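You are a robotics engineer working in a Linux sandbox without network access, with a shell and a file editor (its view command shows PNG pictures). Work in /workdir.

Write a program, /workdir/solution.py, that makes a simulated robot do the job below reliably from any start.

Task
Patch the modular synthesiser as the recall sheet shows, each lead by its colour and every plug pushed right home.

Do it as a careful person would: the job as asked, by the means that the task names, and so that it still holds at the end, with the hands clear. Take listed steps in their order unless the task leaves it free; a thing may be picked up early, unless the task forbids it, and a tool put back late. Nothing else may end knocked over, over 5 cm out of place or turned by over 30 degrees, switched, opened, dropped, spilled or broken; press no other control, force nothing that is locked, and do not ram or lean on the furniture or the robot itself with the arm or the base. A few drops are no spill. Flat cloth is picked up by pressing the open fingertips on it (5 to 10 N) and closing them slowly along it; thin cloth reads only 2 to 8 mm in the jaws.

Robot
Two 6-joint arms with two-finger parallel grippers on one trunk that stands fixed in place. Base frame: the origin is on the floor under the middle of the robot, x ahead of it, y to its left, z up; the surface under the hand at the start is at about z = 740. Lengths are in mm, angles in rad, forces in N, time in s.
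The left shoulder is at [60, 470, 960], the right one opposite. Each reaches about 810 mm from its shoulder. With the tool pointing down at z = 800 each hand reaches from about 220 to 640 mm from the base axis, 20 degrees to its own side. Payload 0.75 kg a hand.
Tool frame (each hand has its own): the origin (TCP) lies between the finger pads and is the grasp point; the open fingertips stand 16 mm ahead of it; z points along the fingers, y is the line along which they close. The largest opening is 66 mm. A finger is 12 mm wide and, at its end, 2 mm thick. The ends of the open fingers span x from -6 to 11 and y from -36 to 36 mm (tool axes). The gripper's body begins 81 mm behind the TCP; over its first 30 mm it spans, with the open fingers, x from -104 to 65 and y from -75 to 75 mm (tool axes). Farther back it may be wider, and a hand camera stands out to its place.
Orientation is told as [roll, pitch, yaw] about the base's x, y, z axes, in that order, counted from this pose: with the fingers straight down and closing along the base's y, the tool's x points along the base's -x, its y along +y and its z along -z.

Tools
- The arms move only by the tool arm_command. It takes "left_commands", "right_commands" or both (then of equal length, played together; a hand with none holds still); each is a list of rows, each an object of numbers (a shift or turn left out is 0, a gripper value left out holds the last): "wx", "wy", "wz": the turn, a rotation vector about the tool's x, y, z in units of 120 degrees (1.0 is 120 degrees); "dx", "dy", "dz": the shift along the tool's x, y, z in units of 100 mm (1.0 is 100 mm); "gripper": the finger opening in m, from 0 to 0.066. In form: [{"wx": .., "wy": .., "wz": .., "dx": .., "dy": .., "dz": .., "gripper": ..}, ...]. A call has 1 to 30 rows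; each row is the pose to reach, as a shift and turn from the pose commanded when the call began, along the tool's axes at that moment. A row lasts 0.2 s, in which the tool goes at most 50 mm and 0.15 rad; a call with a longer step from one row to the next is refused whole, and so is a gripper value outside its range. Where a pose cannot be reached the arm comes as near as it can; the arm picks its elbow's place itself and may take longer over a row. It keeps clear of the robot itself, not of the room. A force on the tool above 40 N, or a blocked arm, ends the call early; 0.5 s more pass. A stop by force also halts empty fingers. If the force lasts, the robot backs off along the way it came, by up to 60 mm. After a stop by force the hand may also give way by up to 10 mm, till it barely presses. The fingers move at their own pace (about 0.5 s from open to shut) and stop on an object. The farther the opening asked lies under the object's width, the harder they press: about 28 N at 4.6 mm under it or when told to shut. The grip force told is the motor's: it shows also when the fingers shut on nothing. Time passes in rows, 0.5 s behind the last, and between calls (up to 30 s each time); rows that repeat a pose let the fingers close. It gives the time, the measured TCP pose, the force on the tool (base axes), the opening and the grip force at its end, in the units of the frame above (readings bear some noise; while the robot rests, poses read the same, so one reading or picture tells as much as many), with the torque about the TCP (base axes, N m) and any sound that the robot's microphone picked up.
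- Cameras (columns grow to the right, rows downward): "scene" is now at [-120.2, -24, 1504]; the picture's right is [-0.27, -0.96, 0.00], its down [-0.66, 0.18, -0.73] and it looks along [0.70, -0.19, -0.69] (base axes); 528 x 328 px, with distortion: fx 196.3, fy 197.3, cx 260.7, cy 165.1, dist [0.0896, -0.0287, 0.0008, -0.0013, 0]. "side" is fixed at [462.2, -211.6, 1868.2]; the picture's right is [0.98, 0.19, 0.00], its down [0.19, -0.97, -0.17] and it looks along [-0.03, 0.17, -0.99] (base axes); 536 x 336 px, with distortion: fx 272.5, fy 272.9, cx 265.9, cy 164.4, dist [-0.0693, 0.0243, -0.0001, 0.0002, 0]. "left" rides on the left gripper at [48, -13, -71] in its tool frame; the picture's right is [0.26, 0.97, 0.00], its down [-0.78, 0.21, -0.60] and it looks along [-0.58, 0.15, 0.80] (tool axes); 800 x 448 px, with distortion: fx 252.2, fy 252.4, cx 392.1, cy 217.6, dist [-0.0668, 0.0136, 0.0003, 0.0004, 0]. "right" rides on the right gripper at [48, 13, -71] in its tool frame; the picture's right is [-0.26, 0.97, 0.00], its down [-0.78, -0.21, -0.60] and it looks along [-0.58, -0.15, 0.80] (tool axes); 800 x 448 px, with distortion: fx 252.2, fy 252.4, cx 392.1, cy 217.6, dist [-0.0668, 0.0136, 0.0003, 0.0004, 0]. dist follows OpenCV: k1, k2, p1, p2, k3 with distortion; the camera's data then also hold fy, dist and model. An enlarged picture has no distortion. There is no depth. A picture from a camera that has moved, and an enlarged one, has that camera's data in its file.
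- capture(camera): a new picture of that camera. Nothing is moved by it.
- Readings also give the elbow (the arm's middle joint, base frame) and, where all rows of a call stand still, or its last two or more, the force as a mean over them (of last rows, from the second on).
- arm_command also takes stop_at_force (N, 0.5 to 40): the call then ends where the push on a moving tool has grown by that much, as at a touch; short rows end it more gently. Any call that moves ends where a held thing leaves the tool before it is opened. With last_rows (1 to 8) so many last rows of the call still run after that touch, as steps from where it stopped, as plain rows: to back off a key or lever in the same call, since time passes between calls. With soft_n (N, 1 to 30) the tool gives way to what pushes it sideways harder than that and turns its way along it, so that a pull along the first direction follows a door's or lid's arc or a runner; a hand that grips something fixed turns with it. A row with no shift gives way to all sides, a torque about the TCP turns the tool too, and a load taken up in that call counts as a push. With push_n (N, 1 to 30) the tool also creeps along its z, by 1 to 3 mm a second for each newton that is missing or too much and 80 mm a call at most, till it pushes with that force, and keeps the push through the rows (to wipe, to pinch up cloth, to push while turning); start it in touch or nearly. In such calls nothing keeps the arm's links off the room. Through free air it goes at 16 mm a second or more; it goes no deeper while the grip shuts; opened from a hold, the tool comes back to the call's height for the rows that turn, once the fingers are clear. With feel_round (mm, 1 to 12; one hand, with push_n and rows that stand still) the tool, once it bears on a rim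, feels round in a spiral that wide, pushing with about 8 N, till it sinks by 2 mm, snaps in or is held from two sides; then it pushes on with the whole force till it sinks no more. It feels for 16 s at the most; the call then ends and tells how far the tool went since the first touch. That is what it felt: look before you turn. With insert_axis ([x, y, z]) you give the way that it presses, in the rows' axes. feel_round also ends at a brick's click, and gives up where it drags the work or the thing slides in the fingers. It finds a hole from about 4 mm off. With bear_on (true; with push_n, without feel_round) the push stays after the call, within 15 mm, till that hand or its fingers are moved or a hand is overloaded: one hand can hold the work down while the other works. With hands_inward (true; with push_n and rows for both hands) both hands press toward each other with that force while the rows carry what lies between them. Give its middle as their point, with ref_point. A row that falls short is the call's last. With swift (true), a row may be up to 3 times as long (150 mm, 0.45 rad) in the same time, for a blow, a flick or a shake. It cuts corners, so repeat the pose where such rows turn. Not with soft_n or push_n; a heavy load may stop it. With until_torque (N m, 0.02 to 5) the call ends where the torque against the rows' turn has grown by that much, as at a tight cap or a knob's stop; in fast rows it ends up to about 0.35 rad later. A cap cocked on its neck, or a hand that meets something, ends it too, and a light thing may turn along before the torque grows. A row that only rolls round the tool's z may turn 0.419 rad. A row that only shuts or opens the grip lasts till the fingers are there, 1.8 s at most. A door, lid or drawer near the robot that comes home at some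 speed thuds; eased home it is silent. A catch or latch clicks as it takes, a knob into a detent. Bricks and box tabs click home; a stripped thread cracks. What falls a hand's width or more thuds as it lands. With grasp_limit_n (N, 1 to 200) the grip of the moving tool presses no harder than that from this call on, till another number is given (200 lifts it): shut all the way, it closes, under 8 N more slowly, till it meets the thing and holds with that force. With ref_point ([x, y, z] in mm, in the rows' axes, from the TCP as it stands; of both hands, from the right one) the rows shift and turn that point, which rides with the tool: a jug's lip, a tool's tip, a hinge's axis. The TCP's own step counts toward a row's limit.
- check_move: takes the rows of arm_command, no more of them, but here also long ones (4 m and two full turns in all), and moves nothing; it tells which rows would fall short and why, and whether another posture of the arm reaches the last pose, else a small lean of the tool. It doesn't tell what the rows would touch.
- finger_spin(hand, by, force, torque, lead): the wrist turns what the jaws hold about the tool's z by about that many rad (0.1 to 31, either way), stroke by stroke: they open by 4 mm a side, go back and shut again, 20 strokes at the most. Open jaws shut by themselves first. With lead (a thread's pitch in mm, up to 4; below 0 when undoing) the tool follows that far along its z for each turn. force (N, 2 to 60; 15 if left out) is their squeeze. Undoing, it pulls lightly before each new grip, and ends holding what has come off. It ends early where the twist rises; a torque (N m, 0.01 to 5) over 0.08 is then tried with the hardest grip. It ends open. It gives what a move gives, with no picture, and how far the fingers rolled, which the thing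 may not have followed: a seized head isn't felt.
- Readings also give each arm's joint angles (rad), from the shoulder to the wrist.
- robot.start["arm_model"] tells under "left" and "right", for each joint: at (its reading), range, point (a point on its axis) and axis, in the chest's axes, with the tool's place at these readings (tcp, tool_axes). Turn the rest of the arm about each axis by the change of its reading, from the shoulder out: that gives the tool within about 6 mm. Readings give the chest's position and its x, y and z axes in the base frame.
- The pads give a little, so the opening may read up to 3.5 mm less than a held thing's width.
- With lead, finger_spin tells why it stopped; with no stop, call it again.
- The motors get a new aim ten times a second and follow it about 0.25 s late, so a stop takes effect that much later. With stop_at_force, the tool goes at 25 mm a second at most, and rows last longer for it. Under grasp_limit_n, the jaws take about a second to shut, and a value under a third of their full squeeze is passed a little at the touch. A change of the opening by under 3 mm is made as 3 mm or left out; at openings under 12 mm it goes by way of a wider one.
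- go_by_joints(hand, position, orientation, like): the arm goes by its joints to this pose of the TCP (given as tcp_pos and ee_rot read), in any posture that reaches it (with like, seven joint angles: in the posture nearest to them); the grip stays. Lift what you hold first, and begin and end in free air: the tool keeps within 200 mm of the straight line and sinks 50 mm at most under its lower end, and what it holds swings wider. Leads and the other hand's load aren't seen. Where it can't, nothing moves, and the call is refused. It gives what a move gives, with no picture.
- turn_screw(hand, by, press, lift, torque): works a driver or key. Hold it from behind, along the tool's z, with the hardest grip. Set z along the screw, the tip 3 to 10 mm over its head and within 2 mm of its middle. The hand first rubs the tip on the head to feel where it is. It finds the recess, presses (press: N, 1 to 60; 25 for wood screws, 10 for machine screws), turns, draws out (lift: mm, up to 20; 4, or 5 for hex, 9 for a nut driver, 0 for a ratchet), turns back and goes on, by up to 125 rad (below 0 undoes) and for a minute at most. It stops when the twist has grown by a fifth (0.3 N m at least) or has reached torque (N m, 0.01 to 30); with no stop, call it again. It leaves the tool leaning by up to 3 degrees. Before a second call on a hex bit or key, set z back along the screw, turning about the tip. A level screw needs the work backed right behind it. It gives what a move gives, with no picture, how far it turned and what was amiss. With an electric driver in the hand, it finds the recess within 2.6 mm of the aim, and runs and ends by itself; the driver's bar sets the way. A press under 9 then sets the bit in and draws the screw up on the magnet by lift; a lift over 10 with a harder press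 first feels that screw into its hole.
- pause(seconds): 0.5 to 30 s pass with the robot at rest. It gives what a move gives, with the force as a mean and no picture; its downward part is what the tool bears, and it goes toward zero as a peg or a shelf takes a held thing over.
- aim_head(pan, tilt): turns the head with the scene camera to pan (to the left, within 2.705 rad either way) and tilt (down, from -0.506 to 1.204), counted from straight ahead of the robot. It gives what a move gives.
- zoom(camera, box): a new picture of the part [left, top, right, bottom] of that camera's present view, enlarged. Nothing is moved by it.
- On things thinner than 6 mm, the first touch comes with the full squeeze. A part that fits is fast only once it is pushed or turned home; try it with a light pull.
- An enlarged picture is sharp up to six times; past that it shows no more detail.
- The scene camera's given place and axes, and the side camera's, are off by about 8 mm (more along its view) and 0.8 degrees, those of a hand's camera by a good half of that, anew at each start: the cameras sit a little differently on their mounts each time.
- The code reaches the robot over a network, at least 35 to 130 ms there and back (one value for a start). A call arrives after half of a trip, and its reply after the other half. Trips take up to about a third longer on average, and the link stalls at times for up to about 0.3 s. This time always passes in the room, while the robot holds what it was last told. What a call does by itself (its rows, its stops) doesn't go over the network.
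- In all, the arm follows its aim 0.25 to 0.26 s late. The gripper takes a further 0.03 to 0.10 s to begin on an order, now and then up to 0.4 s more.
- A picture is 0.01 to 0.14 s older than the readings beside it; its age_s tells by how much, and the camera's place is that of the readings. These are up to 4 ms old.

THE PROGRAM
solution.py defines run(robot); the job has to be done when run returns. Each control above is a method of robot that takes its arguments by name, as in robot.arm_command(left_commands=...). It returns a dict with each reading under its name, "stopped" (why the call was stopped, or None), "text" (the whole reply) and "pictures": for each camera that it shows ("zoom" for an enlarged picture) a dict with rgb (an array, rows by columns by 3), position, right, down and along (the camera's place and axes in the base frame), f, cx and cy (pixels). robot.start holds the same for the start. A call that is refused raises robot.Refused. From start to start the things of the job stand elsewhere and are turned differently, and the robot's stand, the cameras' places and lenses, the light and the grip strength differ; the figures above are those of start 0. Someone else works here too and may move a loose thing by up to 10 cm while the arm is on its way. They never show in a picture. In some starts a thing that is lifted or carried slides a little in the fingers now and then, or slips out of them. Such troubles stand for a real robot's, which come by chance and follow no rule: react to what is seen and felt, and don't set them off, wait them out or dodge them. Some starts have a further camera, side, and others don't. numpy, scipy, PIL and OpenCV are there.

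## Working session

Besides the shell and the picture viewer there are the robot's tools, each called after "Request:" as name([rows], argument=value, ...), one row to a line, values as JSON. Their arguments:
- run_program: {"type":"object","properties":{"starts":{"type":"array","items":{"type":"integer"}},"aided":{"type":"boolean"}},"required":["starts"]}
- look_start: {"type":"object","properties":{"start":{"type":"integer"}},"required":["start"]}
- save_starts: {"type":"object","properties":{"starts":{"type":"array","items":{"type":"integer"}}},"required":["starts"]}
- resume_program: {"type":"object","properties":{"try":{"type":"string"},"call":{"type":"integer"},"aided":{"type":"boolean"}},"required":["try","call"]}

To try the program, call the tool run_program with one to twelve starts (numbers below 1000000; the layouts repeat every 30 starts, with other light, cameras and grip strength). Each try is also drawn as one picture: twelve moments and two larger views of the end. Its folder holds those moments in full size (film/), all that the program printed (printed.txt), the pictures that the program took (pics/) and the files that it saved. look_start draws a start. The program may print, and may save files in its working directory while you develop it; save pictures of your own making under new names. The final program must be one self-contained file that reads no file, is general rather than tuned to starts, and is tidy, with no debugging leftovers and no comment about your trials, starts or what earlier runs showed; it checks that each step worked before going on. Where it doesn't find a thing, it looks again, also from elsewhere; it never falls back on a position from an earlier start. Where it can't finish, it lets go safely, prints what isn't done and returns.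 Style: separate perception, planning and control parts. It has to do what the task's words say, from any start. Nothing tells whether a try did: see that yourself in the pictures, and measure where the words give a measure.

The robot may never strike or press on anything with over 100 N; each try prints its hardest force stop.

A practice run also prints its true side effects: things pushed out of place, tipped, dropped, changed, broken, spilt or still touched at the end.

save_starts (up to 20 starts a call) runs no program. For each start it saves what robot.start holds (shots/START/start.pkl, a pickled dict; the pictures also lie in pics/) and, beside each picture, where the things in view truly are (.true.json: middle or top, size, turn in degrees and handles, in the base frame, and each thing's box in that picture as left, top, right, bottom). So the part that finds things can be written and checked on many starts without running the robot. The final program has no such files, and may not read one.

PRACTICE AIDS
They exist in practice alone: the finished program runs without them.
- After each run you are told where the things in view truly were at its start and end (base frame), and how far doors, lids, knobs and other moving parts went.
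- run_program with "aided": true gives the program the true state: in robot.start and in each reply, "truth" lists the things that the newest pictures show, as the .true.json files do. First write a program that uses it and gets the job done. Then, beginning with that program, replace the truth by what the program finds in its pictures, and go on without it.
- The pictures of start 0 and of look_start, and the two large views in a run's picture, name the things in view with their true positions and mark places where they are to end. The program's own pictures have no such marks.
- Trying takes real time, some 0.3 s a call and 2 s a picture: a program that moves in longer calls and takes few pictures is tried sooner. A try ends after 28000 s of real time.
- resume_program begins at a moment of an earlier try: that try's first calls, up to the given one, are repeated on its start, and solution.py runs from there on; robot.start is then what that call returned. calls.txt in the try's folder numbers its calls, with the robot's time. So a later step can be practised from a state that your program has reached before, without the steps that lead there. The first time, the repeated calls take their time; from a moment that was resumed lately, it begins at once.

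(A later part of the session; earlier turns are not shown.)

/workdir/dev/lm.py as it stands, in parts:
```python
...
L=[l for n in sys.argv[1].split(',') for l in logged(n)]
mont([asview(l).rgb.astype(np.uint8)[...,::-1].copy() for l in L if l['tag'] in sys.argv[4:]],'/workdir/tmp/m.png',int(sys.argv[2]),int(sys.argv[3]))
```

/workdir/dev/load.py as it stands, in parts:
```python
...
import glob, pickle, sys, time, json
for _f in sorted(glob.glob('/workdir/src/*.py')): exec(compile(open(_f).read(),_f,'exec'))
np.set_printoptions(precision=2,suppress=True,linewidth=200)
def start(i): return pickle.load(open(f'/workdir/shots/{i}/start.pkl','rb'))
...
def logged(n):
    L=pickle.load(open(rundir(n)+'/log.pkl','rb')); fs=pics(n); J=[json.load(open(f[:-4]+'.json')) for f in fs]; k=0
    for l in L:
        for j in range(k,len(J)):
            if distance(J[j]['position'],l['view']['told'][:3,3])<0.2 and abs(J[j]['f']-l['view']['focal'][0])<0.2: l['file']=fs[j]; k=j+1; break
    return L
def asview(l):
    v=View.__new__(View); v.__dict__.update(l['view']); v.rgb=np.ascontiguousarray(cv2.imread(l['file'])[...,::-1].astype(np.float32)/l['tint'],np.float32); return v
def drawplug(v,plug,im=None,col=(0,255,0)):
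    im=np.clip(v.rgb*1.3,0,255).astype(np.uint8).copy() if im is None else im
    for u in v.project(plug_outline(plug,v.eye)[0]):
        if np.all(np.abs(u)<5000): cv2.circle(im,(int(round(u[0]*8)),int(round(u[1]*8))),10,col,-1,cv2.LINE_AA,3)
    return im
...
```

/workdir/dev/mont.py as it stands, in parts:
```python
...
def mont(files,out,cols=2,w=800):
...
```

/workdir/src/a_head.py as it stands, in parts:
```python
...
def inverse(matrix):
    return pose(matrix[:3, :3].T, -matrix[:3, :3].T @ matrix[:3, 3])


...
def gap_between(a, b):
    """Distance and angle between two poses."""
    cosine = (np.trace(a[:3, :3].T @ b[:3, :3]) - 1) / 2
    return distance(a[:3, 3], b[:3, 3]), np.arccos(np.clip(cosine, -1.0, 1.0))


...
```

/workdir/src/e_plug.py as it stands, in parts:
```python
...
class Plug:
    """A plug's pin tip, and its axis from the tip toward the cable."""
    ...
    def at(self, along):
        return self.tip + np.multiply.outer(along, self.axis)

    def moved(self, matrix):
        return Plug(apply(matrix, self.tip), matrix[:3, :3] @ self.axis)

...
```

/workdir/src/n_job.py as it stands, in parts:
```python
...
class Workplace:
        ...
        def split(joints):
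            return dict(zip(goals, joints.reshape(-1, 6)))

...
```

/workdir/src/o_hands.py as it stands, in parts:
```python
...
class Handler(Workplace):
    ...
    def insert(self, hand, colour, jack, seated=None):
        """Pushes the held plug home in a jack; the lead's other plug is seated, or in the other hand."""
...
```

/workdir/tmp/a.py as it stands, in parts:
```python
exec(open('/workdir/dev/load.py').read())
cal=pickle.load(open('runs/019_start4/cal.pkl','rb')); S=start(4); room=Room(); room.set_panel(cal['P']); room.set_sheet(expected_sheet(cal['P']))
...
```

Request:
run_program(starts=[4,0,31,33,35,37])

```text
start 4: the program ran to its end; ended at 177 s after 114 calls; force stops 0; side effects: modular green lead a is still touched; picture: runs/022_start4/film.png
truly, at the start (base frame, mm): yellow patch lead middle [423.0, 232.0, 743.0]; yellow patch plug middle [550.0, 250.0, 747.0], turned 88.0 degrees; yellow patch plug middle [549.0, 205.0, 747.0], turned 88.0 degrees; white patch lead middle [389.0, -432.0, 743.0]; white patch plug middle [514.0, -408.0, 747.0], turned 90.0 degrees; white patch plug middle [514.0, -453.0, 747.0], turned 90.0 degrees; blue patch lead middle [372.0, 149.0, 743.0]; blue patch plug middle [499.0, 166.0, 747.0], turned 87.0 degrees; blue patch plug middle [497.0, 121.0, 747.0], turned 87.0 degrees; green patch lead middle [546.0, -302.0, 743.0]; green patch plug middle [662.0, -245.0, 747.0], turned 93.0 degrees; green patch plug middle [664.0, -290.0, 747.0], turned 93.0 degrees; red patch lead middle [427.0, 358.0, 743.0]; red patch plug middle [555.0, 354.0, 747.0], turned 78.0 degrees; red patch plug middle [545.0, 310.0, 747.0], turned 78.0 degrees; purple patch lead middle [498.0, -532.0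, 743.0]
truly, at the end (base frame, mm): yellow patch lead middle [423.0, 232.0, 743.0]; yellow patch plug middle [550.0, 250.0, 747.0], turned 88.0 degrees; yellow patch plug middle [549.0, 205.0, 747.0], turned 88.0 degrees; white patch lead middle [389.0, -432.0, 743.0]; white patch plug middle [514.0, -408.0, 747.0], turned 90.0 degrees; white patch plug middle [514.0, -453.0, 747.0], turned 90.0 degrees; blue patch lead middle [372.0, 149.0, 743.0]; blue patch plug middle [499.0, 166.0, 747.0], turned 87.0 degrees; blue patch plug middle [497.0, 121.0, 747.0], turned 87.0 degrees; green patch lead middle [318.0, 46.0, 1232.0]; green patch plug middle [392.0, 31.0, 1409.0], turned -80.0 degrees; green patch plug middle [327.0, 56.0, 1024.0], turned -40.0 degrees; red patch lead middle [427.0, 358.0, 743.0]; red patch plug middle [555.0, 354.0, 747.0], turned 78.0 degrees; red patch plug middle [545.0, 310.0, 747.0], turned 78.0 degrees; purple patch lead middle [498.0, -532.0, 743.0]
, 172.])], 'red': [array([534., 317.]), array([543., 361.])]} Counter()
>take_stock right t=80 c=48
  lying right {'white': [array([ 508., -403.]), array([ 509., -448.])], 'green': [array([ 659., -284.]), array([ 657., -239.])], 'purple': [array([ 611., -484.]), array([ 622., -527.])]} Counter()
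>patch_lead green right t=86 c=52
  plan green [('left', 4), ('right', 10)]
  >pick right green t=89 c=53
    chose at 4.15
    fit#18 0.86 [-1.4 -0.9  1.9] 0.4
    fit#19 0.84 [-0.7 -0.1  0.2] 0.3
    fit#20 0.85 [ 0.7 -0.1 -0. ] 0.1
    down [ 1.2 -0.4  3.1] [ 0.1 -0.3  5.3]
    grip right gap 4.9 kept 0.56 free 0.63 best 0.00
    holds at 12.2 slant -60.2 [ 0.2 12.6] [-0.]
  grip right gap 4.8 kept 0.73 free 0.78 best 0.63
  holds at 11.9 slant -59.8 [ 0.2 12.4] [0.]
  >lift right t=102 c=66
    chose at 0.67
    chose at 0.35
  plan green [('left', 4), ('right', 10)]
  >hand_over right green t=114 c=69
    chose at 1.26
    handover [ 311.7  -53.3 1384.5] [-0.8  0.6 -0. ]
    grip right gap 4.8 kept 0.63 free 0.63 best 0.78
    holds at 12.0 slant -59.9 [-0.  12.2] [0.]
    fit#24 0.81 [1.6 2.1 1.2] 0.6
    fit#25 0.76 [-0.3 -1.   0.8] 0.3
    fit#26 0.70 [ 0.1  0.7 -0.3] 1.3
    grip left gap 12.1 kept 0.60 free 0.52 best 0.00
    holds at 45.1 slant 53.7 [ 0.9 12. ] [-0.]
    grip left gap 12.1 kept 0.51 free 0.73 best 0.52
    holds at 44.0 slant 55.5 [ 1.  14.8] [0.]
  plan green [('left', 4), ('right', 10)]
  >hand_over left green t=139 c=85
    chose at 1.09
    handover [ 380.    28.5 1401.8] [-0.8  0.1 -0.6]
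    grip left gap 12.1 kept 0.43 free 0.81 best 0.73
    holds at 47.3 slant 51.1 [0.2 7.2] [0.]
    fit#30 0.65 [-1.7 -3.4 -2.3] 0.2
    fit#31 0.73 [-1.  -0.2 -0. ] 1.3
    fit#32 0.71 [0.2 0.9 0.3] 0.3
    grip right gap 4.8 kept 0.64 free 0.62 best 0.00
    holds at 12.6 slant -69.8 [0.4 9.3] [-0.]
    grip right gap 4.8 kept 0.75 free 0.76 best 0.62
    holds at 13.0 slant -70.4 [0.3 9.4] [0.]
  plan green [('left', 4), ('right', 10)]
  >hand_over right green t=164 c=102
    chose at 1.05
    handover [ 383.1   34.4 1402.6] [-0.9  0.  -0.4]
    grip right gap 4.8 kept 0.77 free 0.54 best 0.76
    holds at 12.7 slant -70.4 [0.9 9.5] [0.]
    fit#36 0.79 [0.9 2.3 1.8] 0.4
    fit#37 0.70 [ 0.8 -0.6  0.6] 0.3
    fit#38 0.48 [ 1.9 -3.7 -0.9] 2.6
FAILED 176.2 Setback('the green plug is not where the left hand looked for it') ['work:1823', 'patch_lead:1817', 'advance:1812', 'hand_over:1629', 'close_in:1498', 'see:1462']












seated 0 t 176.2

start 0: the program ran to its end; ended at 156 s after 101 calls; force stops 0; side effects: modular green lead b is still touched; modular green lead is still touched; picture: runs/022_start0/film.png
truly, at the start (base frame, mm): yellow patch lead middle [496.0, 216.0, 743.0]; yellow patch plug middle [605.0, 281.0, 747.0], turned 108.0 degrees; yellow patch plug middle [629.0, 224.0, 747.0], turned 102.0 degrees; white patch lead middle [424.0, -382.0, 743.0]; white patch plug middle [550.0, -355.0, 747.0], turned 92.0 degrees; white patch plug middle [551.0, -400.0, 747.0], turned 92.0 degrees; blue patch lead middle [412.0, 184.0, 744.0]; blue patch plug middle [533.0, 229.0, 747.0], turned 101.0 degrees; blue patch plug middle [539.0, 184.0, 747.0], turned 99.0 degrees; green patch lead middle [370.0, -286.0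, 743.0]; green patch plug middle [496.0, -264.0, 747.0], turned 89.0 degrees; green patch plug middle [496.0, -309.0, 747.0], turned 89.0 degrees; red patch lead middle [363.0, 387.0, 743.0]; red patch plug middle [489.0, 408.0, 747.0], turned 89.0 degrees; red patch plug middle [488.0, 363.0, 747.0], turned 89.0 degrees; purple patch lead middle [317.0, -510.0, 743.0]
truly, at the end (base frame, mm): yellow patch lead middle [496.0, 216.0, 743.0]; yellow patch plug middle [605.0, 281.0, 747.0], turned 108.0 degrees; yellow patch plug middle [629.0, 224.0, 747.0], turned 102.0 degrees; white patch lead middle [424.0, -382.0, 743.0]; white patch plug middle [550.0, -355.0, 747.0], turned 92.0 degrees; white patch plug middle [551.0, -400.0, 747.0], turned 92.0 degrees; blue patch lead middle [412.0, 184.0, 744.0]; blue patch plug middle [533.0, 229.0, 747.0], turned 101.0 degrees; blue patch plug middle [539.0, 184.0, 747.0], turned 99.0 degrees; green patch lead middle [333.0, 206.0, 1363.0]; green patch plug middle [291.0, 205.0, 1191.0], turned 93.0 degrees; green patch plug middle [372.0, 125.0, 1456.0], turned -64.0 degrees; red patch lead middle [363.0, 387.0, 743.0]; red patch plug middle [489.0, 408.0, 747.0], turned 89.0 degrees; red patch plug middle [488.0, 363.0, 747.0], turned 89.0 degrees; purple patch lead middle [317.0, -510.0, 743.0]
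>prepare t=0 c=0
  panel [457.6 -51.9 800. ] 6.032635570500583 1.5552074229518729
>take_stock left t=81 c=51
  lying left {'yellow': [array([589., 280.]), array([614., 224.])], 'blue': [array([524., 184.]), array([517., 228.])], 'red': [array([470., 364.]), array([470., 408.])]} Counter({('yellow', 'blue'): 16})
>take_stock right t=86 c=55
  lying right {'white': [array([ 539., -355.]), array([ 541., -400.])], 'green': [array([ 485., -310.]), array([ 484., -265.])], 'purple': [array([ 436., -502.]), array([ 424., -459.])]} Counter()
>patch_lead green right t=93 c=59
  plan green [('left', 4), ('right', 10)]
  >pick right green t=96 c=60
    chose at 0.01
    fit#22 0.90 [ 1.   0.5 -1.4] 0.8
    fit#23 0.84 [0.1 0.1 1.8] 1.6
    fit#24 0.77 [-0.3 -0.  -0.7] 0.9
    down [ 0.9 -0.9  0.4] [-0.3  0.1  0.8]
    grip right gap 5.0 kept 0.80 free 0.82 best 0.00
    holds at 13.8 slant -90.3 [-0.4  8.8] [0.]
  grip right gap 5.0 kept 0.75 free 0.78 best 0.82
  holds at 13.7 slant -90.2 [-0.1  8.5] [0.]
  >lift right t=106 c=71
    chose at 0.50
    chose at 0.20
  plan green [('left', 4), ('right', 10)]
  >hand_over right green t=117 c=74
    chose at 1.27
    handover [ 311.7  -53.3 1384.5] [-0.8  0.6 -0. ]
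    grip right gap 5.0 kept 0.70 free 0.77 best 0.82
    holds at 13.7 slant -90.2 [-0.   8.3] [0.]
    fit#28 0.81 [1.5 1.8 0.5] 1.6
    fit#29 0.83 [ 0.5  0.4 -0.2] 0.6
    fit#30 0.78 [-0.1 -0.7 -0.1] 0.2
    grip left gap 12.2 kept 0.68 free 0.78 best 0.00
    holds at 49.4 slant 51.1 [-0.   4.9] [0.]
    grip left gap 12.2 kept 0.78 free 0.70 best 0.78
    holds at 49.4 slant 51.1 [-0.1  4.8] [0.]
  plan green [('left', 4), ('right', 10)]
  >hang left t=141 c=90
    chose at 1.45
  grip left gap 12.2 kept 0.40 free 0.68 best 0.78
  holds at 50.2 slant 52.2 [0.8 3.8] [-0.]
  >take right green t=151 c=93
    chose at 0.25
    fit#34 0.13 [-3.9 -6.9  3.4] 3.9
    fit#35 0.13 [-4.7 -8.1  7.3] 8.1
    fit#36 0.10 [ 3.9  1.7 -0.8] 11.7
FAILED 154.6 Setback('the green plug was not seen to hang still') ['run:1873', 'work:1823', 'patch_lead:1817', 'advance:1810', 'take:1583', 'see_still:1482']












seated 0 t 154.6

start 31: the program ran to its end; ended at 218 s after 137 calls; force stops 0; side effects: modular green lead a is still touched; modular green lead b is still touched; picture: runs/022_start31/film.png
truly, at the start (base frame, mm): yellow patch lead middle [318.0, 241.0, 743.0]; yellow patch plug middle [446.0, 253.0, 747.0], turned 89.0 degrees; yellow patch plug middle [442.0, 207.0, 747.0], turned 85.0 degrees; white patch lead middle [305.0, -437.0, 743.0]; white patch plug middle [430.0, -411.0, 747.0], turned 91.0 degrees; white patch plug middle [431.0, -456.0, 747.0], turned 91.0 degrees; blue patch lead middle [317.0, 145.0, 743.0]; blue patch plug middle [443.0, 167.0, 747.0], turned 90.0 degrees; blue patch plug middle [443.0, 122.0, 747.0], turned 90.0 degrees; green patch lead middle [347.0, -344.0, 743.0]; green patch plug middle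 [474.0, -324.0, 747.0], turned 88.0 degrees; green patch plug middle [472.0, -369.0, 747.0], turned 88.0 degrees; red patch lead middle [477.0, 262.0, 743.0]; red patch plug middle [585.0, 216.0, 747.0], turned 73.0 degrees; red patch plug middle [572.0, 173.0, 747.0], turned 73.0 degrees; purple patch lead middle [289.0, -574.0, 743.0]
truly, at the end (base frame, mm): yellow patch lead middle [318.0, 241.0, 743.0]; yellow patch plug middle [446.0, 253.0, 747.0], turned 89.0 degrees; yellow patch plug middle [442.0, 207.0, 747.0], turned 85.0 degrees; white patch lead middle [305.0, -437.0, 743.0]; white patch plug middle [430.0, -411.0, 747.0], turned 91.0 degrees; white patch plug middle [431.0, -456.0, 747.0], turned 91.0 degrees; blue patch lead middle [317.0, 145.0, 743.0]; blue patch plug middle [443.0, 167.0, 747.0], turned 90.0 degrees; blue patch plug middle [443.0, 122.0, 747.0], turned 90.0 degrees; green patch lead middle [470.0, -136.0, 900.0]; green patch plug middle [481.0, -232.0, 926.0], turned -62.0 degrees; green patch plug middle [400.0, -54.0, 814.0], turned -4.0 degrees; red patch lead middle [477.0, 262.0, 743.0]; red patch plug middle [585.0, 216.0, 747.0], turned 73.0 degrees; red patch plug middle [572.0, 173.0, 747.0], turned 73.0 degrees; purple patch lead middle [289.0, -574.0, 743.0]
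  fit#26 0.86 [-0.  0.  0.] 0.5
    grip left gap 12.2 kept 0.73 free 0.67 best 0.00
    holds at 46.8 slant 50.9 [-0.4  6.6] [-0.]
    grip left gap 12.2 kept 0.89 free 0.87 best 0.67
    holds at 47.2 slant 50.7 [-0.4  6.2] [-0.]
  plan green [('left', 4), ('right', 10)]
  >hang left t=144 c=86
    chose at 1.02
  grip left gap 12.2 kept 0.65 free 0.73 best 0.87
  holds at 46.6 slant 50.7 [-1.   6.5] [-0.]
  >take right green t=147 c=88
    chose at 0.18
    fit#30 0.97 [-0.7  0.4 -5. ] 1.8
    fit#31 1.00 [-13.4  -4.2  -3.8] 4.4
    fit#32 1.00 [-7.8 -2.7 -4.3] 2.8
    swing 7.1
    fit#33 1.00 [-1.5 -1.1  1. ] 0.2
    fit#34 1.00 [-1.5 -1.   1. ] 0.3
    fit#35 0.98 [-1.5 -1.1  1. ] 0.2
    swing 0.1
    hangs [ 338.7  128.9 1049.5] [0.1 0.  1. ]
    chose at 0.04
    fit#36 0.98 [ 0.3  0.6 -0.9] 0.0
    fit#37 0.98 [-0.1 -0.1 -0.2] 0.2
    grip right gap 12.9 kept 0.92 free 0.97 best 0.00
    holds at 49.1 slant 50.8 [0.7 4.6] [-0.]
  plan green [('left', 4), ('right', 10)]
  >insert left green 4 t=178 c=102
    chose at 0.12
    azimuth -28 [ 1.1  0.8  1.4 -1.1  0.5  1.7]
    chose at 0.28
    grip left gap 12.2 kept 0.22 free 0.89 best 0.87
    holds at 45.0 slant 51.8 [0.8 8.4] [-0.]
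    jack 0.67 [-0.3  0.5  0.9]
    grip left gap 12.2 kept 0.79 free 0.70 best 0.89
    holds at 45.2 slant 51.8 [0.7 8.2] [-0.]
    probe [-0.2 -2.8 -0.9] [-1.6  2.9  3.4]
    probe [ 0.6 -3.1 -0.8] [-1.8  1.6  6. ]
    grip left gap 12.2 kept 0.87 free 0.86 best 0.89
    holds at 45.5 slant 51.9 [0.8 8.1] [-0.]
    probe [-0.9 -1.5 -0.8] [-0.2  0.7  0.9]
    probe [ 0.1 -0.2 -5.6] [ 0.2  1.2 -0.3]
    press 0 [ 0.2 -0.5 22.1] [-0.9  0.8  0.2] False None
    press 4 [ 0.5  0.1 18.8] [ 2.1 -1.2  3.7] False None
    press 4 [ 0.2 -0.3 17.6] [-0.1  0.5  6.2] False None
    press 8 [-0.   0.7 14.8] [ 2.2 -2.1  9.5] False None
    press 8 [ 0.   0.4 12.1] [-0.8  1.3  8.1] False None
    press 8 [ 0.   0.5 10.9] [-2.   5.1 10.8] False None
    press 12 [ 0.2  0.4 10. ] [-1.9  4.9 15.4] False None
    press 16 [0.4 0.2 9. ] [-2.2  4.1 19. ] False None
    press 20 [0.6 0.5 7.5] [ 4.3 -4.5 21.4] False None
    press 24 [0.4 0.6 7.3] [ 4.7 -3.5 22.4] False None
    press 28 [0.5 0.6 7.1] [ 3.1 -1.4 25.5] False None
    press 32 [0.  0.5 5.1] [ 5.8 -3.3 26.2] False None
FAILED 217.6 Setback('arm_command was refused: row 1 steps farther than a row can; nothing moved') ['advance:1802', 'insert:1692', 'press:1743', 'play:1250', '_c:1847', 'call:1225']












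seated 0 t 217.6

start 33: the program ran to its end; ended at 153 s after 107 calls; force stops 0; side effects: modular green lead b is still touched; picture: runs/022_start33/film.png
truly, at the start (base frame, mm): yellow patch lead middle [432.0, 242.0, 743.0]; yellow patch plug middle [538.0, 220.0, 747.0], turned 92.0 degrees; yellow patch plug middle [540.0, 175.0, 747.0], turned 92.0 degrees; white patch lead middle [303.0, -394.0, 743.0]; white patch plug middle [425.0, -357.0, 747.0], turned 96.0 degrees; white patch plug middle [430.0, -402.0, 747.0], turned 96.0 degrees; blue patch lead middle [317.0, 228.0, 743.0]; blue patch plug middle [445.0, 218.0, 747.0], turned 79.0 degrees; blue patch plug middle [434.0, 175.0, 747.0], turned 76.0 degrees; green patch lead middle [315.0, -292.0, 743.0]; green patch plug middle [441.0, -273.0, 747.0], turned 88.0 degrees; green patch plug middle [440.0, -318.0, 747.0], turned 88.0 degrees; red patch lead middle [260.0, 323.0, 743.0]; red patch plug middle [367.0, 393.0, 747.0], turned 113.0 degrees; red patch plug middle [385.0, 352.0, 747.0], turned 113.0 degrees; purple patch lead middle [433.0, -468.0, 743.0]
truly, at the end (base frame, mm): yellow patch lead middle [432.0, 242.0, 743.0]; yellow patch plug middle [538.0, 220.0, 747.0], turned 92.0 degrees; yellow patch plug middle [540.0, 175.0, 747.0], turned 92.0 degrees; white patch lead middle [303.0, -394.0, 743.0]; white patch plug middle [425.0, -357.0, 747.0], turned 96.0 degrees; white patch plug middle [430.0, -402.0, 747.0], turned 96.0 degrees; blue patch lead middle [317.0, 228.0, 743.0]; blue patch plug middle [445.0, 218.0, 747.0], turned 79.0 degrees; blue patch plug middle [434.0, 175.0, 747.0], turned 76.0 degrees; green patch lead middle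 [346.0, -254.0, 912.0]; green patch plug middle [323.0, -138.0, 809.0], turned -154.0 degrees; green patch plug middle [426.0, -271.0, 1050.0], turned 166.0 degrees; red patch lead middle [260.0, 323.0, 743.0]; red patch plug middle [367.0, 393.0, 747.0], turned 113.0 degrees; red patch plug middle [385.0, 352.0, 747.0], turned 113.0 degrees; purple patch lead middle [433.0, -468.0, 743.0]
 0.3 -0.9] 0.7
    fit#20 0.86 [-0.1  0.1  0.8] 0.6
    fit#21 0.98 [-0.3  0.   0. ] 0.3
    down [-0.  -0.4  0.9] [-2.1 -0.6  0.4]
    grip right gap 4.8 kept 0.90 free 0.94 best 0.00
    holds at 13.7 slant -90.2 [-0.3 10. ] [0.]
  grip right gap 4.8 kept 0.94 free 0.95 best 0.94
  holds at 13.6 slant -89.5 [-0.1  9.1] [0.]
  >lift right t=99 c=65
    chose at 0.51
    chose at 0.18
  plan green [('left', 10), ('left', 4)]
  >hang right t=110 c=68
    chose at 0.33
  grip right gap 4.8 kept 0.78 free 0.76 best 0.95
  holds at 13.1 slant -89.4 [0.4 9.4] [-0.]
  >take left green t=113 c=70
    chose at 0.18
    fit#25 0.87 [-3.1  9.3 -4.6] 3.8
    fit#26 0.76 [-4.3  8.4 -4.8] 3.6
    fit#27 0.83 [-0.8 10.9 -4.8] 3.9
    swing 2.3
    hangs [ 376.7 -114.7 1037.2] [ 0.  -0.1  1. ]
    chose at 0.04
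    fit#28 0.98 [ 1.9  0.5 -0.1] 0.6
    fit#29 0.97 [-1.1  0.6  0.5] 0.5
    grip left gap 12.2 kept 0.51 free 0.81 best 0.00
    holds at 48.4 slant 50.9 [-0.4  5.2] [-0.]
  plan green [('left', 10), ('left', 4)]
  >insert left green 10 t=126 c=82
    chose at 0.18
    azimuth -92 [ 1.   0.9  1.2  1.1  0.5 -1.5]
    chose at 0.39
    grip left gap 12.2 kept 0.83 free 0.84 best 0.81
    holds at 48.6 slant 50.5 [-0.3  5.3] [-0.]
    jack 0.68 [-0.1  1.7  0.8]
    grip left gap 12.2 kept 0.67 free 0.83 best 0.84
    holds at 50.1 slant 51.0 [-0.2  5. ] [0.]
    probe [-0.2  0.3 -6. ] [-2.8  2.5  0.9]
    press 0 [ 0.2 -0.3 18.4] [-2.2  1.1  2. ] False None
    press 0 [ 0.3 -0.8 17.3] [-1.6  3.9  4.9] False None
    press 4 [-0.2 -0.5 11.6] [-0.6 -1.6  5.3] False None
    press 4 [ 0.2 -0.5 10.4] [-1.8  5.6 10.4] False None
    press 8 [ 0.1 -0.7  9.2] [-1.5  3.1 14.5] False None
    press 12 [-0.2 -0.3  8.4] [ 0.3 -2.4 16.6] False None
    press 16 [-0.4 -0.2  5.9] [ 1.2 -5.1 16.7] False None
    press 16 [-0.4 -0.1  4.7] [ 1.1 -5.2 17.4] False None
    press 20 [-0.3  0.1  4.5] [ 1.1 -6.5 21.3] False None
    press 24 [-0.4  0.3  2.7] [ 0.9 -5.5 24. ] False None
    press 28 [-0.4  0.4  2.5] [ 1.1 -5.9 27.8] False None
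    press 32 [-0.1  0.7 -0.9] [  2.9 -10.1  29.7] True None
    STOPPED stopped in row 10 (left hand): the held thing left the tool; the commanded pose is now the measured one
FAILED 152.8 Setback('the left hand was stopped (stopped in row 10 (left hand): the held thing left the tool; the commanded pose is now the measured one)') ['run:1873', 'work:1823', 'patch_lead:1817', 'advance:1802', 'insert:1698', 'glide:1449']












seated 0 t 152.8

start 35: the program ran to its end; ended at 162 s after 116 calls; force stops 0; side effects: modular green lead a is still touched; modular green lead b is still touched; picture: runs/022_start35/film.png
truly, at the start (base frame, mm): yellow patch lead middle [329.0, 228.0, 743.0]; yellow patch plug middle [454.0, 256.0, 747.0], turned 93.0 degrees; yellow patch plug middle [456.0, 211.0, 747.0], turned 93.0 degrees; white patch lead middle [314.0, -430.0, 743.0]; white patch plug middle [440.0, -411.0, 747.0], turned 88.0 degrees; white patch plug middle [439.0, -456.0, 747.0], turned 88.0 degrees; blue patch lead middle [310.0, 160.0, 743.0]; blue patch plug middle [437.0, 173.0, 747.0], turned 86.0 degrees; blue patch plug middle [434.0, 128.0, 747.0], turned 86.0 degrees; green patch lead middle [279.0, -344.0, 743.0]; green patch plug middle [403.0, -310.0, 747.0], turned 95.0 degrees; green patch plug middle [407.0, -354.0, 747.0], turned 95.0 degrees; red patch lead middle [344.0, 344.0, 743.0]; red patch plug middle [471.0, 361.0, 747.0], turned 87.0 degrees; red patch plug middle [469.0, 316.0, 747.0], turned 87.0 degrees; purple patch lead middle [279.0, -540.0, 743.0]
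truly, at the end (base frame, mm): yellow patch lead middle [329.0, 228.0, 743.0]; yellow patch plug middle [454.0, 256.0, 747.0], turned 93.0 degrees; yellow patch plug middle [456.0, 211.0, 747.0], turned 93.0 degrees; white patch lead middle [314.0, -430.0, 743.0]; white patch plug middle [440.0, -411.0, 747.0], turned 88.0 degrees; white patch plug middle [439.0, -456.0, 747.0], turned 88.0 degrees; blue patch lead middle [310.0, 160.0, 743.0]; blue patch plug middle [437.0, 173.0, 747.0], turned 86.0 degrees; blue patch plug middle [434.0, 128.0, 747.0], turned 86.0 degrees; green patch lead middle [438.0, -146.0, 905.0]; green patch plug middle [376.0, -42.0, 815.0], turned -46.0 degrees; green patch plug middle [482.0, -188.0, 1040.0], turned -148.0 degrees; red patch lead middle [344.0, 344.0, 743.0]; red patch plug middle [471.0, 361.0, 747.0], turned 87.0 degrees; red patch plug middle [469.0, 316.0, 747.0], turned 87.0 degrees; purple patch lead middle [279.0, -540.0, 743.0]
0.3  0.8] 1.0
    fit#20 0.92 [ 0.2 -0.3  0.3] 0.6
    down [ 1.2 -1.   0.2] [-3.2 -0.3  1.1]
    grip right gap 4.8 kept 0.92 free 0.92 best 0.00
    holds at 12.1 slant -89.8 [0.  9.1] [0.]
  grip right gap 4.8 kept 0.90 free 0.94 best 0.92
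  holds at 11.9 slant -88.7 [-0.2  9.1] [0.]
  >lift right t=98 c=63
    chose at 0.51
    chose at 0.18
  plan green [('left', 4), ('left', 10)]
  >hang right t=110 c=66
    chose at 0.35
  grip right gap 4.8 kept 0.66 free 0.67 best 0.94
  holds at 11.9 slant -88.8 [-0.   9.1] [0.]
  >take left green t=113 c=68
    chose at 0.19
    fit#24 0.86 [-2.6  7.8 -0.4] 4.0
    fit#25 0.90 [-2.2  7.5 -0.6] 4.2
    fit#26 0.89 [-2.1  7.3 -0.6] 4.1
    swing 0.4
    hangs [ 396.3 -122.9 1046. ] [ 0.  -0.1  1. ]
    chose at 0.08
    fit#27 0.98 [0.5 1.8 0.9] 0.3
    fit#28 0.89 [-0.5  0.4  0.3] 0.6
    grip left gap 12.7 kept 0.89 free 0.89 best 0.00
    holds at 52.4 slant 51.2 [-0.7  4.6] [0.]
  plan green [('left', 4), ('left', 10)]
  >insert left green 4 t=126 c=81
    chose at 0.10
    azimuth -20 [ 1.2  0.8  1.4 -1.1  0.6  1.7]
    chose at 0.24
    grip left gap 12.7 kept 0.92 free 0.94 best 0.89
    holds at 53.1 slant 51.4 [-0.1  4.1] [0.]
    jack 0.70 [-1.8  0.8  1.1]
    grip left gap 12.7 kept 0.87 free 0.87 best 0.94
    holds at 53.3 slant 51.4 [-0.7  4. ] [0.]
    probe [ 1.1 -1.8 -0.9] [0.3 0.4 0.4]
    probe [ 1.2 -0.7 -2.3] [-2.5  4.1  3.1]
    grip left gap 12.7 kept 0.79 free 0.84 best 0.94
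    holds at 52.4 slant 51.4 [-0.6  4.3] [0.]
    probe [-1.8 -0.2 -0.6] [-0.4 -1.5  1.4]
    probe [ 0.3  0.1 -6.8] [-1.1  2.8  0.4]
    press 0 [ 0.4 -0.2 19.3] [-3.3  4.8  2.8] False None
    press 0 [ 0.7 -0.5 18. ] [-4.8  6.1  4.7] False None
    press 4 [ 0.7  0.1 15.8] [ 1.9 -2.5  4.5] False None
    press 4 [ 1.  -0.3 13.8] [-0.3  1.8  4.7] False None
    press 4 [ 0.5 -0.5 11.8] [ 2.2 -2.2  7.3] False None
    press 8 [ 0.2  0.1 10.2] [ 2.8 -1.8 11.6] False None
    press 12 [-0.1 -0.1  9.1] [ 2.1 -1.9 15.2] False None
    press 16 [-0.6 -0.1  8.7] [ 4.2 -4.7 18.5] False None
    press 20 [-0.8 -0.1  8. ] [ 7.5 -6.4 19.2] False None
    press 24 [-0.9  0.1  7.3] [ 7.3 -8.6 23.6] False None
    press 28 [-0.9 -0.2  5.8] [ 4.5 -4.2 25.8] False None
    press 32 [-1.  -0.2  5.5] [ 5.5 -4.9 28.9] False None
FAILED 162.0 Setback('arm_command was refused: row 1 steps farther than a row can; nothing moved') ['advance:1802', 'insert:1692', 'press:1743', 'play:1250', '_c:1847', 'call:1225']












seated 0 t 162.0

start 37: the program ran to its end; ended at 210 s after 142 calls; force stops 0; side effects: modular green lead a is still touched; modular green lead b is still touched; picture: runs/022_start37/film.png
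truly, at the start (base frame, mm): yellow patch lead middle [398.0, 272.0, 743.0]; yellow patch plug middle [524.0, 297.0, 747.0], turned 91.0 degrees; yellow patch plug middle [525.0, 252.0, 747.0], turned 91.0 degrees; white patch lead middle [467.0, -368.0, 743.0]; white patch plug middle [592.0, -340.0, 747.0], turned 92.0 degrees; white patch plug middle [594.0, -385.0, 747.0], turned 92.0 degrees; blue patch lead middle [367.0, 195.0, 743.0]; blue patch plug middle [493.0, 217.0, 747.0], turned 90.0 degrees; blue patch plug middle [493.0, 172.0, 747.0], turned 90.0 degrees; green patch lead middle [351.0, -277.0, 743.0]; green patch plug middle [478.0, -273.0, 747.0], turned 82.0 degrees; green patch plug middle [472.0, -317.0, 747.0], turned 82.0 degrees; red patch lead middle [337.0, 367.0, 743.0]; red patch plug middle [463.0, 386.0, 747.0], turned 89.0 degrees; red patch plug middle [462.0, 341.0, 747.0], turned 89.0 degrees; purple patch lead middle [324.0, -565.0, 743.0]
truly, at the end (base frame, mm): yellow patch lead middle [398.0, 272.0, 743.0]; yellow patch plug middle [524.0, 297.0, 747.0], turned 91.0 degrees; yellow patch plug middle [525.0, 252.0, 747.0], turned 91.0 degrees; white patch lead middle [467.0, -368.0, 743.0]; white patch plug middle [592.0, -340.0, 747.0], turned 92.0 degrees; white patch plug middle [594.0, -385.0, 747.0], turned 92.0 degrees; blue patch lead middle [367.0, 195.0, 743.0]; blue patch plug middle [493.0, 217.0, 747.0], turned 90.0 degrees; blue patch plug middle [493.0, 172.0, 747.0], turned 90.0 degrees; green patch lead middle [407.0, -230.0, 959.0]; green patch plug middle [396.0, -126.0, 927.0], turned -149.0 degrees; green patch plug middle [501.0, -260.0, 1042.0], turned 165.0 degrees; red patch lead middle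 [337.0, 367.0, 743.0]; red patch plug middle [463.0, 386.0, 747.0], turned 89.0 degrees; red patch plug middle [462.0, 341.0, 747.0], turned 89.0 degrees; purple patch lead middle [324.0, -565.0, 743.0]
.30
  grip right gap 4.9 kept 0.83 free 0.84 best 0.92
  holds at 14.5 slant -89.0 [0.4 8.8] [-0.]
  >take left green t=112 c=69
    chose at 0.19
    fit#24 0.76 [-9.5  0.  -6.2] 17.0
    fit#25 0.78 [-8.   3.5 -5.5] 5.3
    fit#26 0.83 [11.4 16.1 -4.9] 6.5
    swing 16.5
    fit#27 0.87 [1.6 1.2 0.5] 4.4
    fit#28 0.87 [1.7 1.1 0.5] 4.5
    fit#29 0.89 [1.8 0.9 0.3] 4.5
    swing 0.2
    hangs [ 377.6 -121.1 1041.9] [ 0.  -0.1  1. ]
    chose at 0.05
    fit#30 0.97 [-1.3  2.1  1.3] 0.9
    fit#31 0.97 [0.2 0.  0.1] 0.1
    grip left gap 12.2 kept 0.84 free 0.83 best 0.00
    holds at 54.6 slant 51.7 [-0.   4.6] [-0.]
  plan green [('left', 10), ('left', 4)]
  >insert left green 10 t=157 c=86
    chose at 0.28
    azimuth -84 [ 0.9  0.9  1.1  1.   0.4 -1.3]
    chose at 0.32
    grip left gap 12.2 kept 0.84 free 0.84 best 0.83
    holds at 54.7 slant 51.3 [0.1 4.5] [-0.]
    jack 0.68 [-0.4  0.3  0.1]
    grip left gap 12.2 kept 0.52 free 0.89 best 0.84
    holds at 56.9 slant 52.2 [-0.3  4.3] [-0.]
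    probe [ 0.5 -0.8 -1.6] [ 0.3 -0.1  0.1]
    probe [ 0.9 -2.3 -2.2] [-2.3  3.9  3.8]
    grip left gap 12.2 kept 0.56 free 0.76 best 0.89
    holds at 54.3 slant 57.1 [-0.1  4.9] [0.]
    probe [ 2.5 -0.4  1. ] [ 0.6 -0.3  3.4]
    probe [ 2.2 -1.4  0.9] [-2.9  3.7  2.7]
    grip left gap 12.2 kept 0.83 free 0.79 best 0.76
    holds at 53.9 slant 60.5 [-0.4  5.2] [0.]
    probe [ 1.1 -0.8  0.9] [ 0.  -0.8  3.2]
    probe [ 1.2 -0.8  0.8] [-0.6  1.2  6.1]
    grip left gap 12.2 kept 0.75 free 0.89 best 0.79
    holds at 54.4 slant 58.3 [-0.5  4.7] [0.]
    probe [-0.6  0.9  1.3] [-2.1  2.3  1. ]
    probe [-0.1 -0.1  0.7] [-1.4  1.8  1.4]
    grip left gap 12.2 kept 0.73 free 0.83 best 0.89
    holds at 54.3 slant 58.3 [-0.5  4.9] [0.]
    probe [1.  1.7 1. ] [-2.   2.8  0.3]
    probe [0.8 0.  0.9] [ 0.2 -0.3  3.3]
    grip left gap 12.2 kept 0.76 free 0.76 best 0.89
    holds at 54.0 slant 58.2 [-0.3  5.1] [0.]
    probe [0.5 0.3 2.3] [-1.2  2.8  1.7]
    probe [0.2 0.5 1.1] [-1.3  1.7  0.6]
    grip left gap 12.2 kept 0.79 free 0.84 best 0.89
    holds at 53.8 slant 58.1 [-0.4  5.2] [0.]
    probe [-1.2  2.2  1.6] [-0.2  1.   0. ]
    probe [-1.1  1.7  0. ] [-1.9  3.6  3.9]
    grip left gap 12.2 kept 0.71 free 0.73 best 0.89
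    holds at 53.8 slant 58.1 [-0.4  5.4] [0.]
FAILED 209.4 Setback('the green plug does not find the hole') ['run:1873', 'work:1823', 'patch_lead:1817', 'advance:1802', 'insert:1692', 'find_hole:1729']












seated 0 t 209.4
```

```bash
cd /workdir; cat > dev/sh.py <<'E'
import sys; exec(open('/workdir/dev/load.py').read())
sys.path.insert(0,'/workdir'); from dev.mont import mont
ims=[]
for a in sys.argv[3:]:
    r,ns=a.split(':'); L=logged(r)
    for n in ns.split(','):
        l=L[int(n)]; v=asview(l); im=np.clip(np.sqrt(v.rgb/255)*270,0,255).astype(np.uint8).copy()
        if 'plug' in l: drawplug(v,Plug(*l['plug']),im,(255,0,255))
        cv2.putText(im,f"{r}#{n} {l['tag']} {l.get('share',0):.2f}",(5,28),0,0.9,(255,255,0),2); ims.append(im[...,::-1].copy())
mont(ims,'/workdir/tmp/m.png',int(sys.argv[1]),int(sys.argv[2]))
E
python3 dev/sh.py 3 600 22.4:26,27,28,29,38 22.0:33,34 22.37:34,35
```

```text
(no output)
```

View /workdir/tmp/m.png

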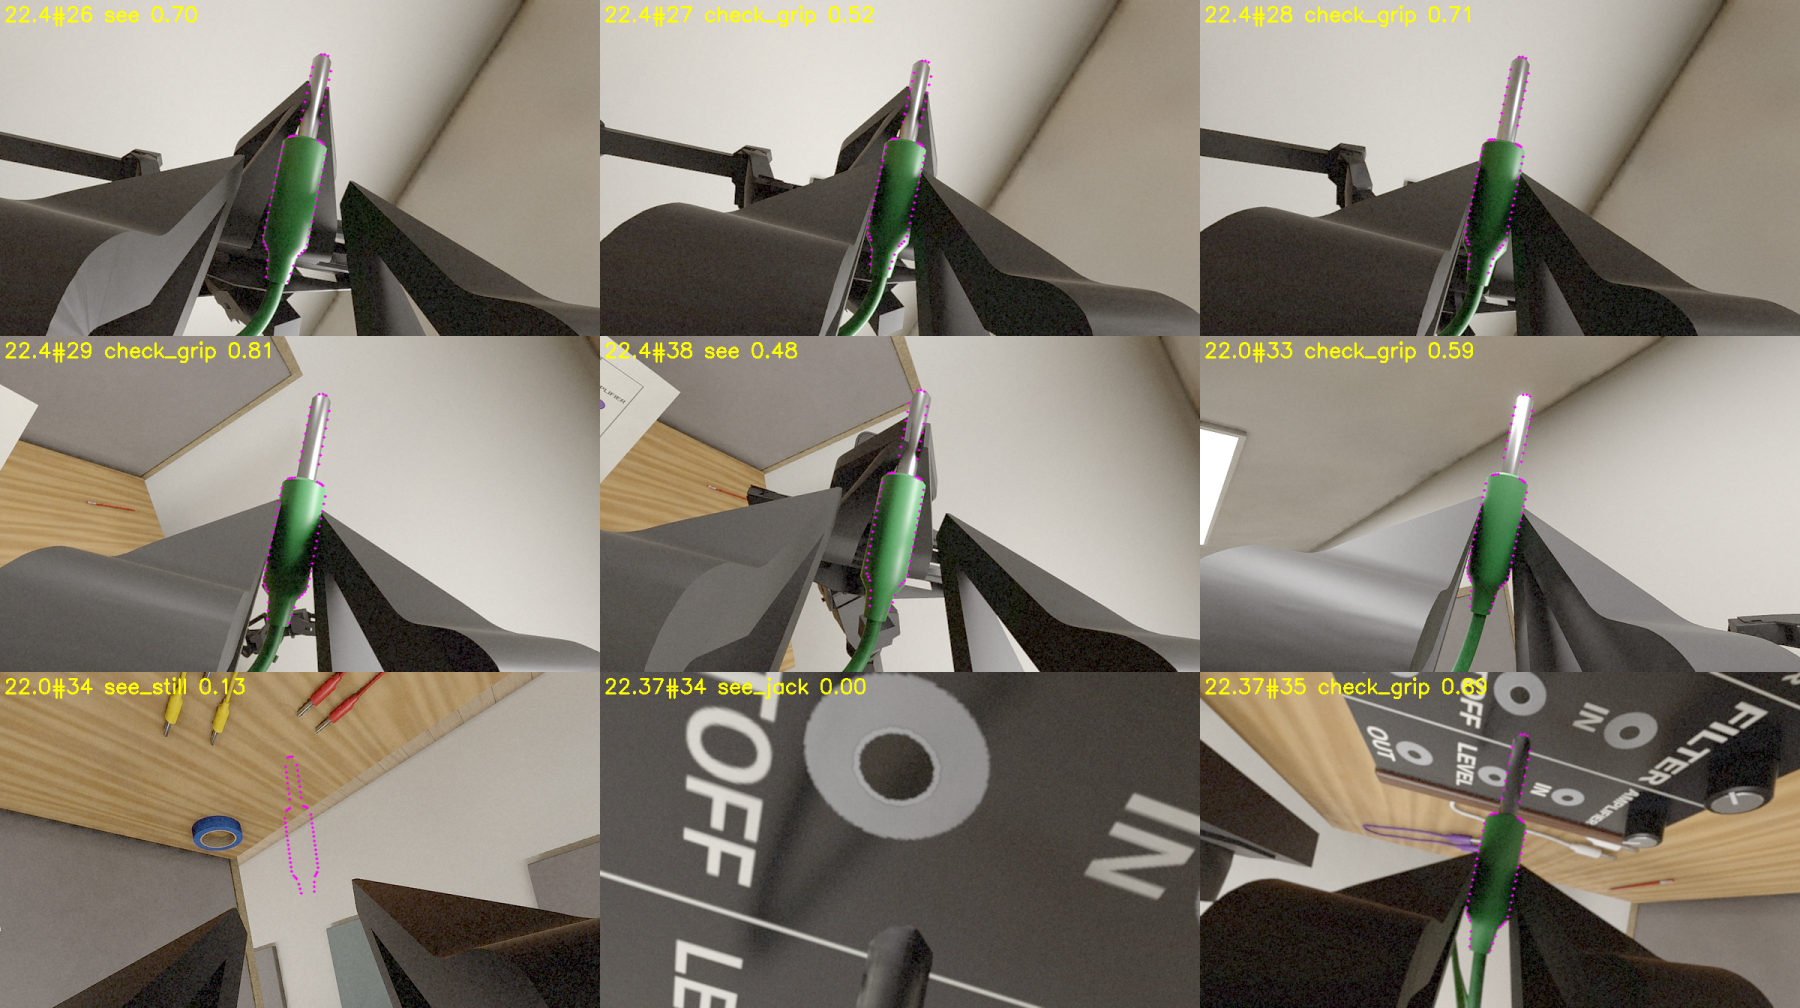

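```bash
cd /workdir; cat > tmp/a.py <<'E'
exec(open('/workdir/dev/load.py').read())
for r in ('22.37','22.33','22.31'):
    L=logged(r); M0=None
    for n,l in enumerate(L):
        if l['tag'] in('check_grip','see_jack') and l['side']=='left':
            M=inverse(l['tool'])@l['view']['camera']; M0=M if M0 is None else M0
            p=Plug(*l['plug']).moved(inverse(l['view']['camera'])) if 'plug' in l else None
            print(r,n,l['tag'],l['t'],M[:3,3]-M0[:3,3],round(np.degrees(gap_between(M,M0)[1]),2), '' if p is None else (p.at(29.4)[:2]/p.at(29.4)[2]*100,p.at(75.)[:2]/p.at(75.)[2]*100,p.at(45.)[2].round(1)), json.load(open(l['file'][:-4]+'.json')).get('age_s'))
E
python3 tmp/a.py; python3 - <<'E'
import pickle
s=pickle.load(open('/workdir/shots/4/start.pkl','rb')); print([k for k in s])
E
```

```text
22.37 32 check_grip 156.7 [0. 0. 0.] 0.0 (array([  1.96, -34.08]), array([-7.93, 13.89]), np.float64(93.0)) 0.049
22.37 33 check_grip 160.9 [-0.07 -0.09  0.11] 0.16 (array([  1.93, -34.16]), array([-7.93, 13.85]), np.float64(92.8)) 0.041
22.37 34 see_jack 162.9 [ 0.64 -0.54  0.13] 0.13  0.029
22.37 35 check_grip 162.9 [ 1.47 -0.34  0.83] 0.26 (array([  1.93, -34.17]), array([-7.95, 13.82]), np.float64(92.9)) 0.029
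22.37 36 check_grip 170.1 [-0.18 -0.03 -0.17] 0.1 (array([  1.98, -34.76]), array([-7.89, 13.64]), np.float64(92.3)) 0.028
22.37 37 check_grip 176.8 [-0.14 -0.43 -0.23] 0.06 (array([  1.97, -34.93]), array([-7.85, 13.42]), np.float64(92.1)) 0.027
22.37 38 check_grip 183.3 [-0.03 -0.49 -0.28] 0.11 (array([  1.98, -34.87]), array([-7.91, 13.58]), np.float64(92.1)) 0.05
22.37 39 check_grip 189.9 [-0.06 -0.53  0.01] 0.1 (array([  1.99, -34.65]), array([-7.91, 13.62]), np.float64(92.5)) 0.027
22.37 40 check_grip 194.5 [-0.28 -0.35 -0.22] 0.13 (array([  2.03, -34.58]), array([-7.9 , 13.57]), np.float64(92.7)) 0.035
22.37 41 check_grip 199.9 [-0.4  -0.37 -0.16] 0.11 (array([  2.02, -34.45]), array([-7.93, 13.72]), np.float64(92.7)) 0.044
22.37 42 check_grip 206.5 [-0.12 -0.32 -0.06] 0.02 (array([  2.03, -34.56]), array([-7.94, 13.51]), np.float64(92.8)) 0.031
22.33 30 check_grip 126.2 [0. 0. 0.] 0.0 (array([  5.43, -24.36]), array([-4.09, 23.87]), np.float64(93.0)) 0.05
22.33 31 check_grip 130.6 [-0.25  0.08  0.26] 0.09 (array([  5.4 , -24.57]), array([-4.11, 23.8 ]), np.float64(92.8)) 0.048
22.33 32 see_jack 132.6 [0.48 0.32 0.38] 0.09  0.042
22.33 33 check_grip 132.6 [0.88 0.32 0.84] 0.16 (array([  5.41, -24.6 ]), array([-4.09, 23.76]), np.float64(92.8)) 0.038
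22.31 27 check_grip 136.2 [0. 0. 0.] 0.0 (array([  1.19, -28.07]), array([-9.46, 21.19]), np.float64(90.6)) 0.044
22.31 28 check_grip 139.4 [0.31 0.03 0.26] 0.09 (array([  0.92, -28.11]), array([-9.22, 21.4 ]), np.float64(90.4)) 0.049
22.31 29 check_grip 147.1 [-0.08 -0.6   0.41] 0.2 (array([  0.77, -27.63]), array([-9.2 , 21.38]), np.float64(91.3)) 0.046
22.31 39 check_grip 184.3 [-1.05  0.95  0.69] 0.26 (array([  0.92, -27.95]), array([-9.77, 21.17]), np.float64(90.8)) 0.022
22.31 40 see_jack 186.4 [-0.73  1.18  0.13] 0.16  0.039
22.31 41 check_grip 186.4 [-0.65  1.18  0.19] 0.18 (array([  0.89, -28.23]), array([-9.61, 20.99]), np.float64(90.4)) 0.031
22.31 42 check_grip 193.9 [-0.74  1.21  0.49] 0.16 (array([  0.89, -28.02]), array([-9.67, 21.25]), np.float64(90.6)) 0.023
['stopped', 'text', 't', 'left_tcp_pos', 'left_ee_rot', 'left_contact_force', 'left_moment', 'left_finger_gap', 'left_grip_force', 'left_joint angles', 'left_elbow', 'right_tcp_pos', 'right_ee_rot', 'right_contact_force', 'right_moment', 'right_finger_gap', 'right_grip_force', 'right_joint angles', 'right_elbow', 'chest position', 'chest axes', 'pictures', 'arm_model']
```

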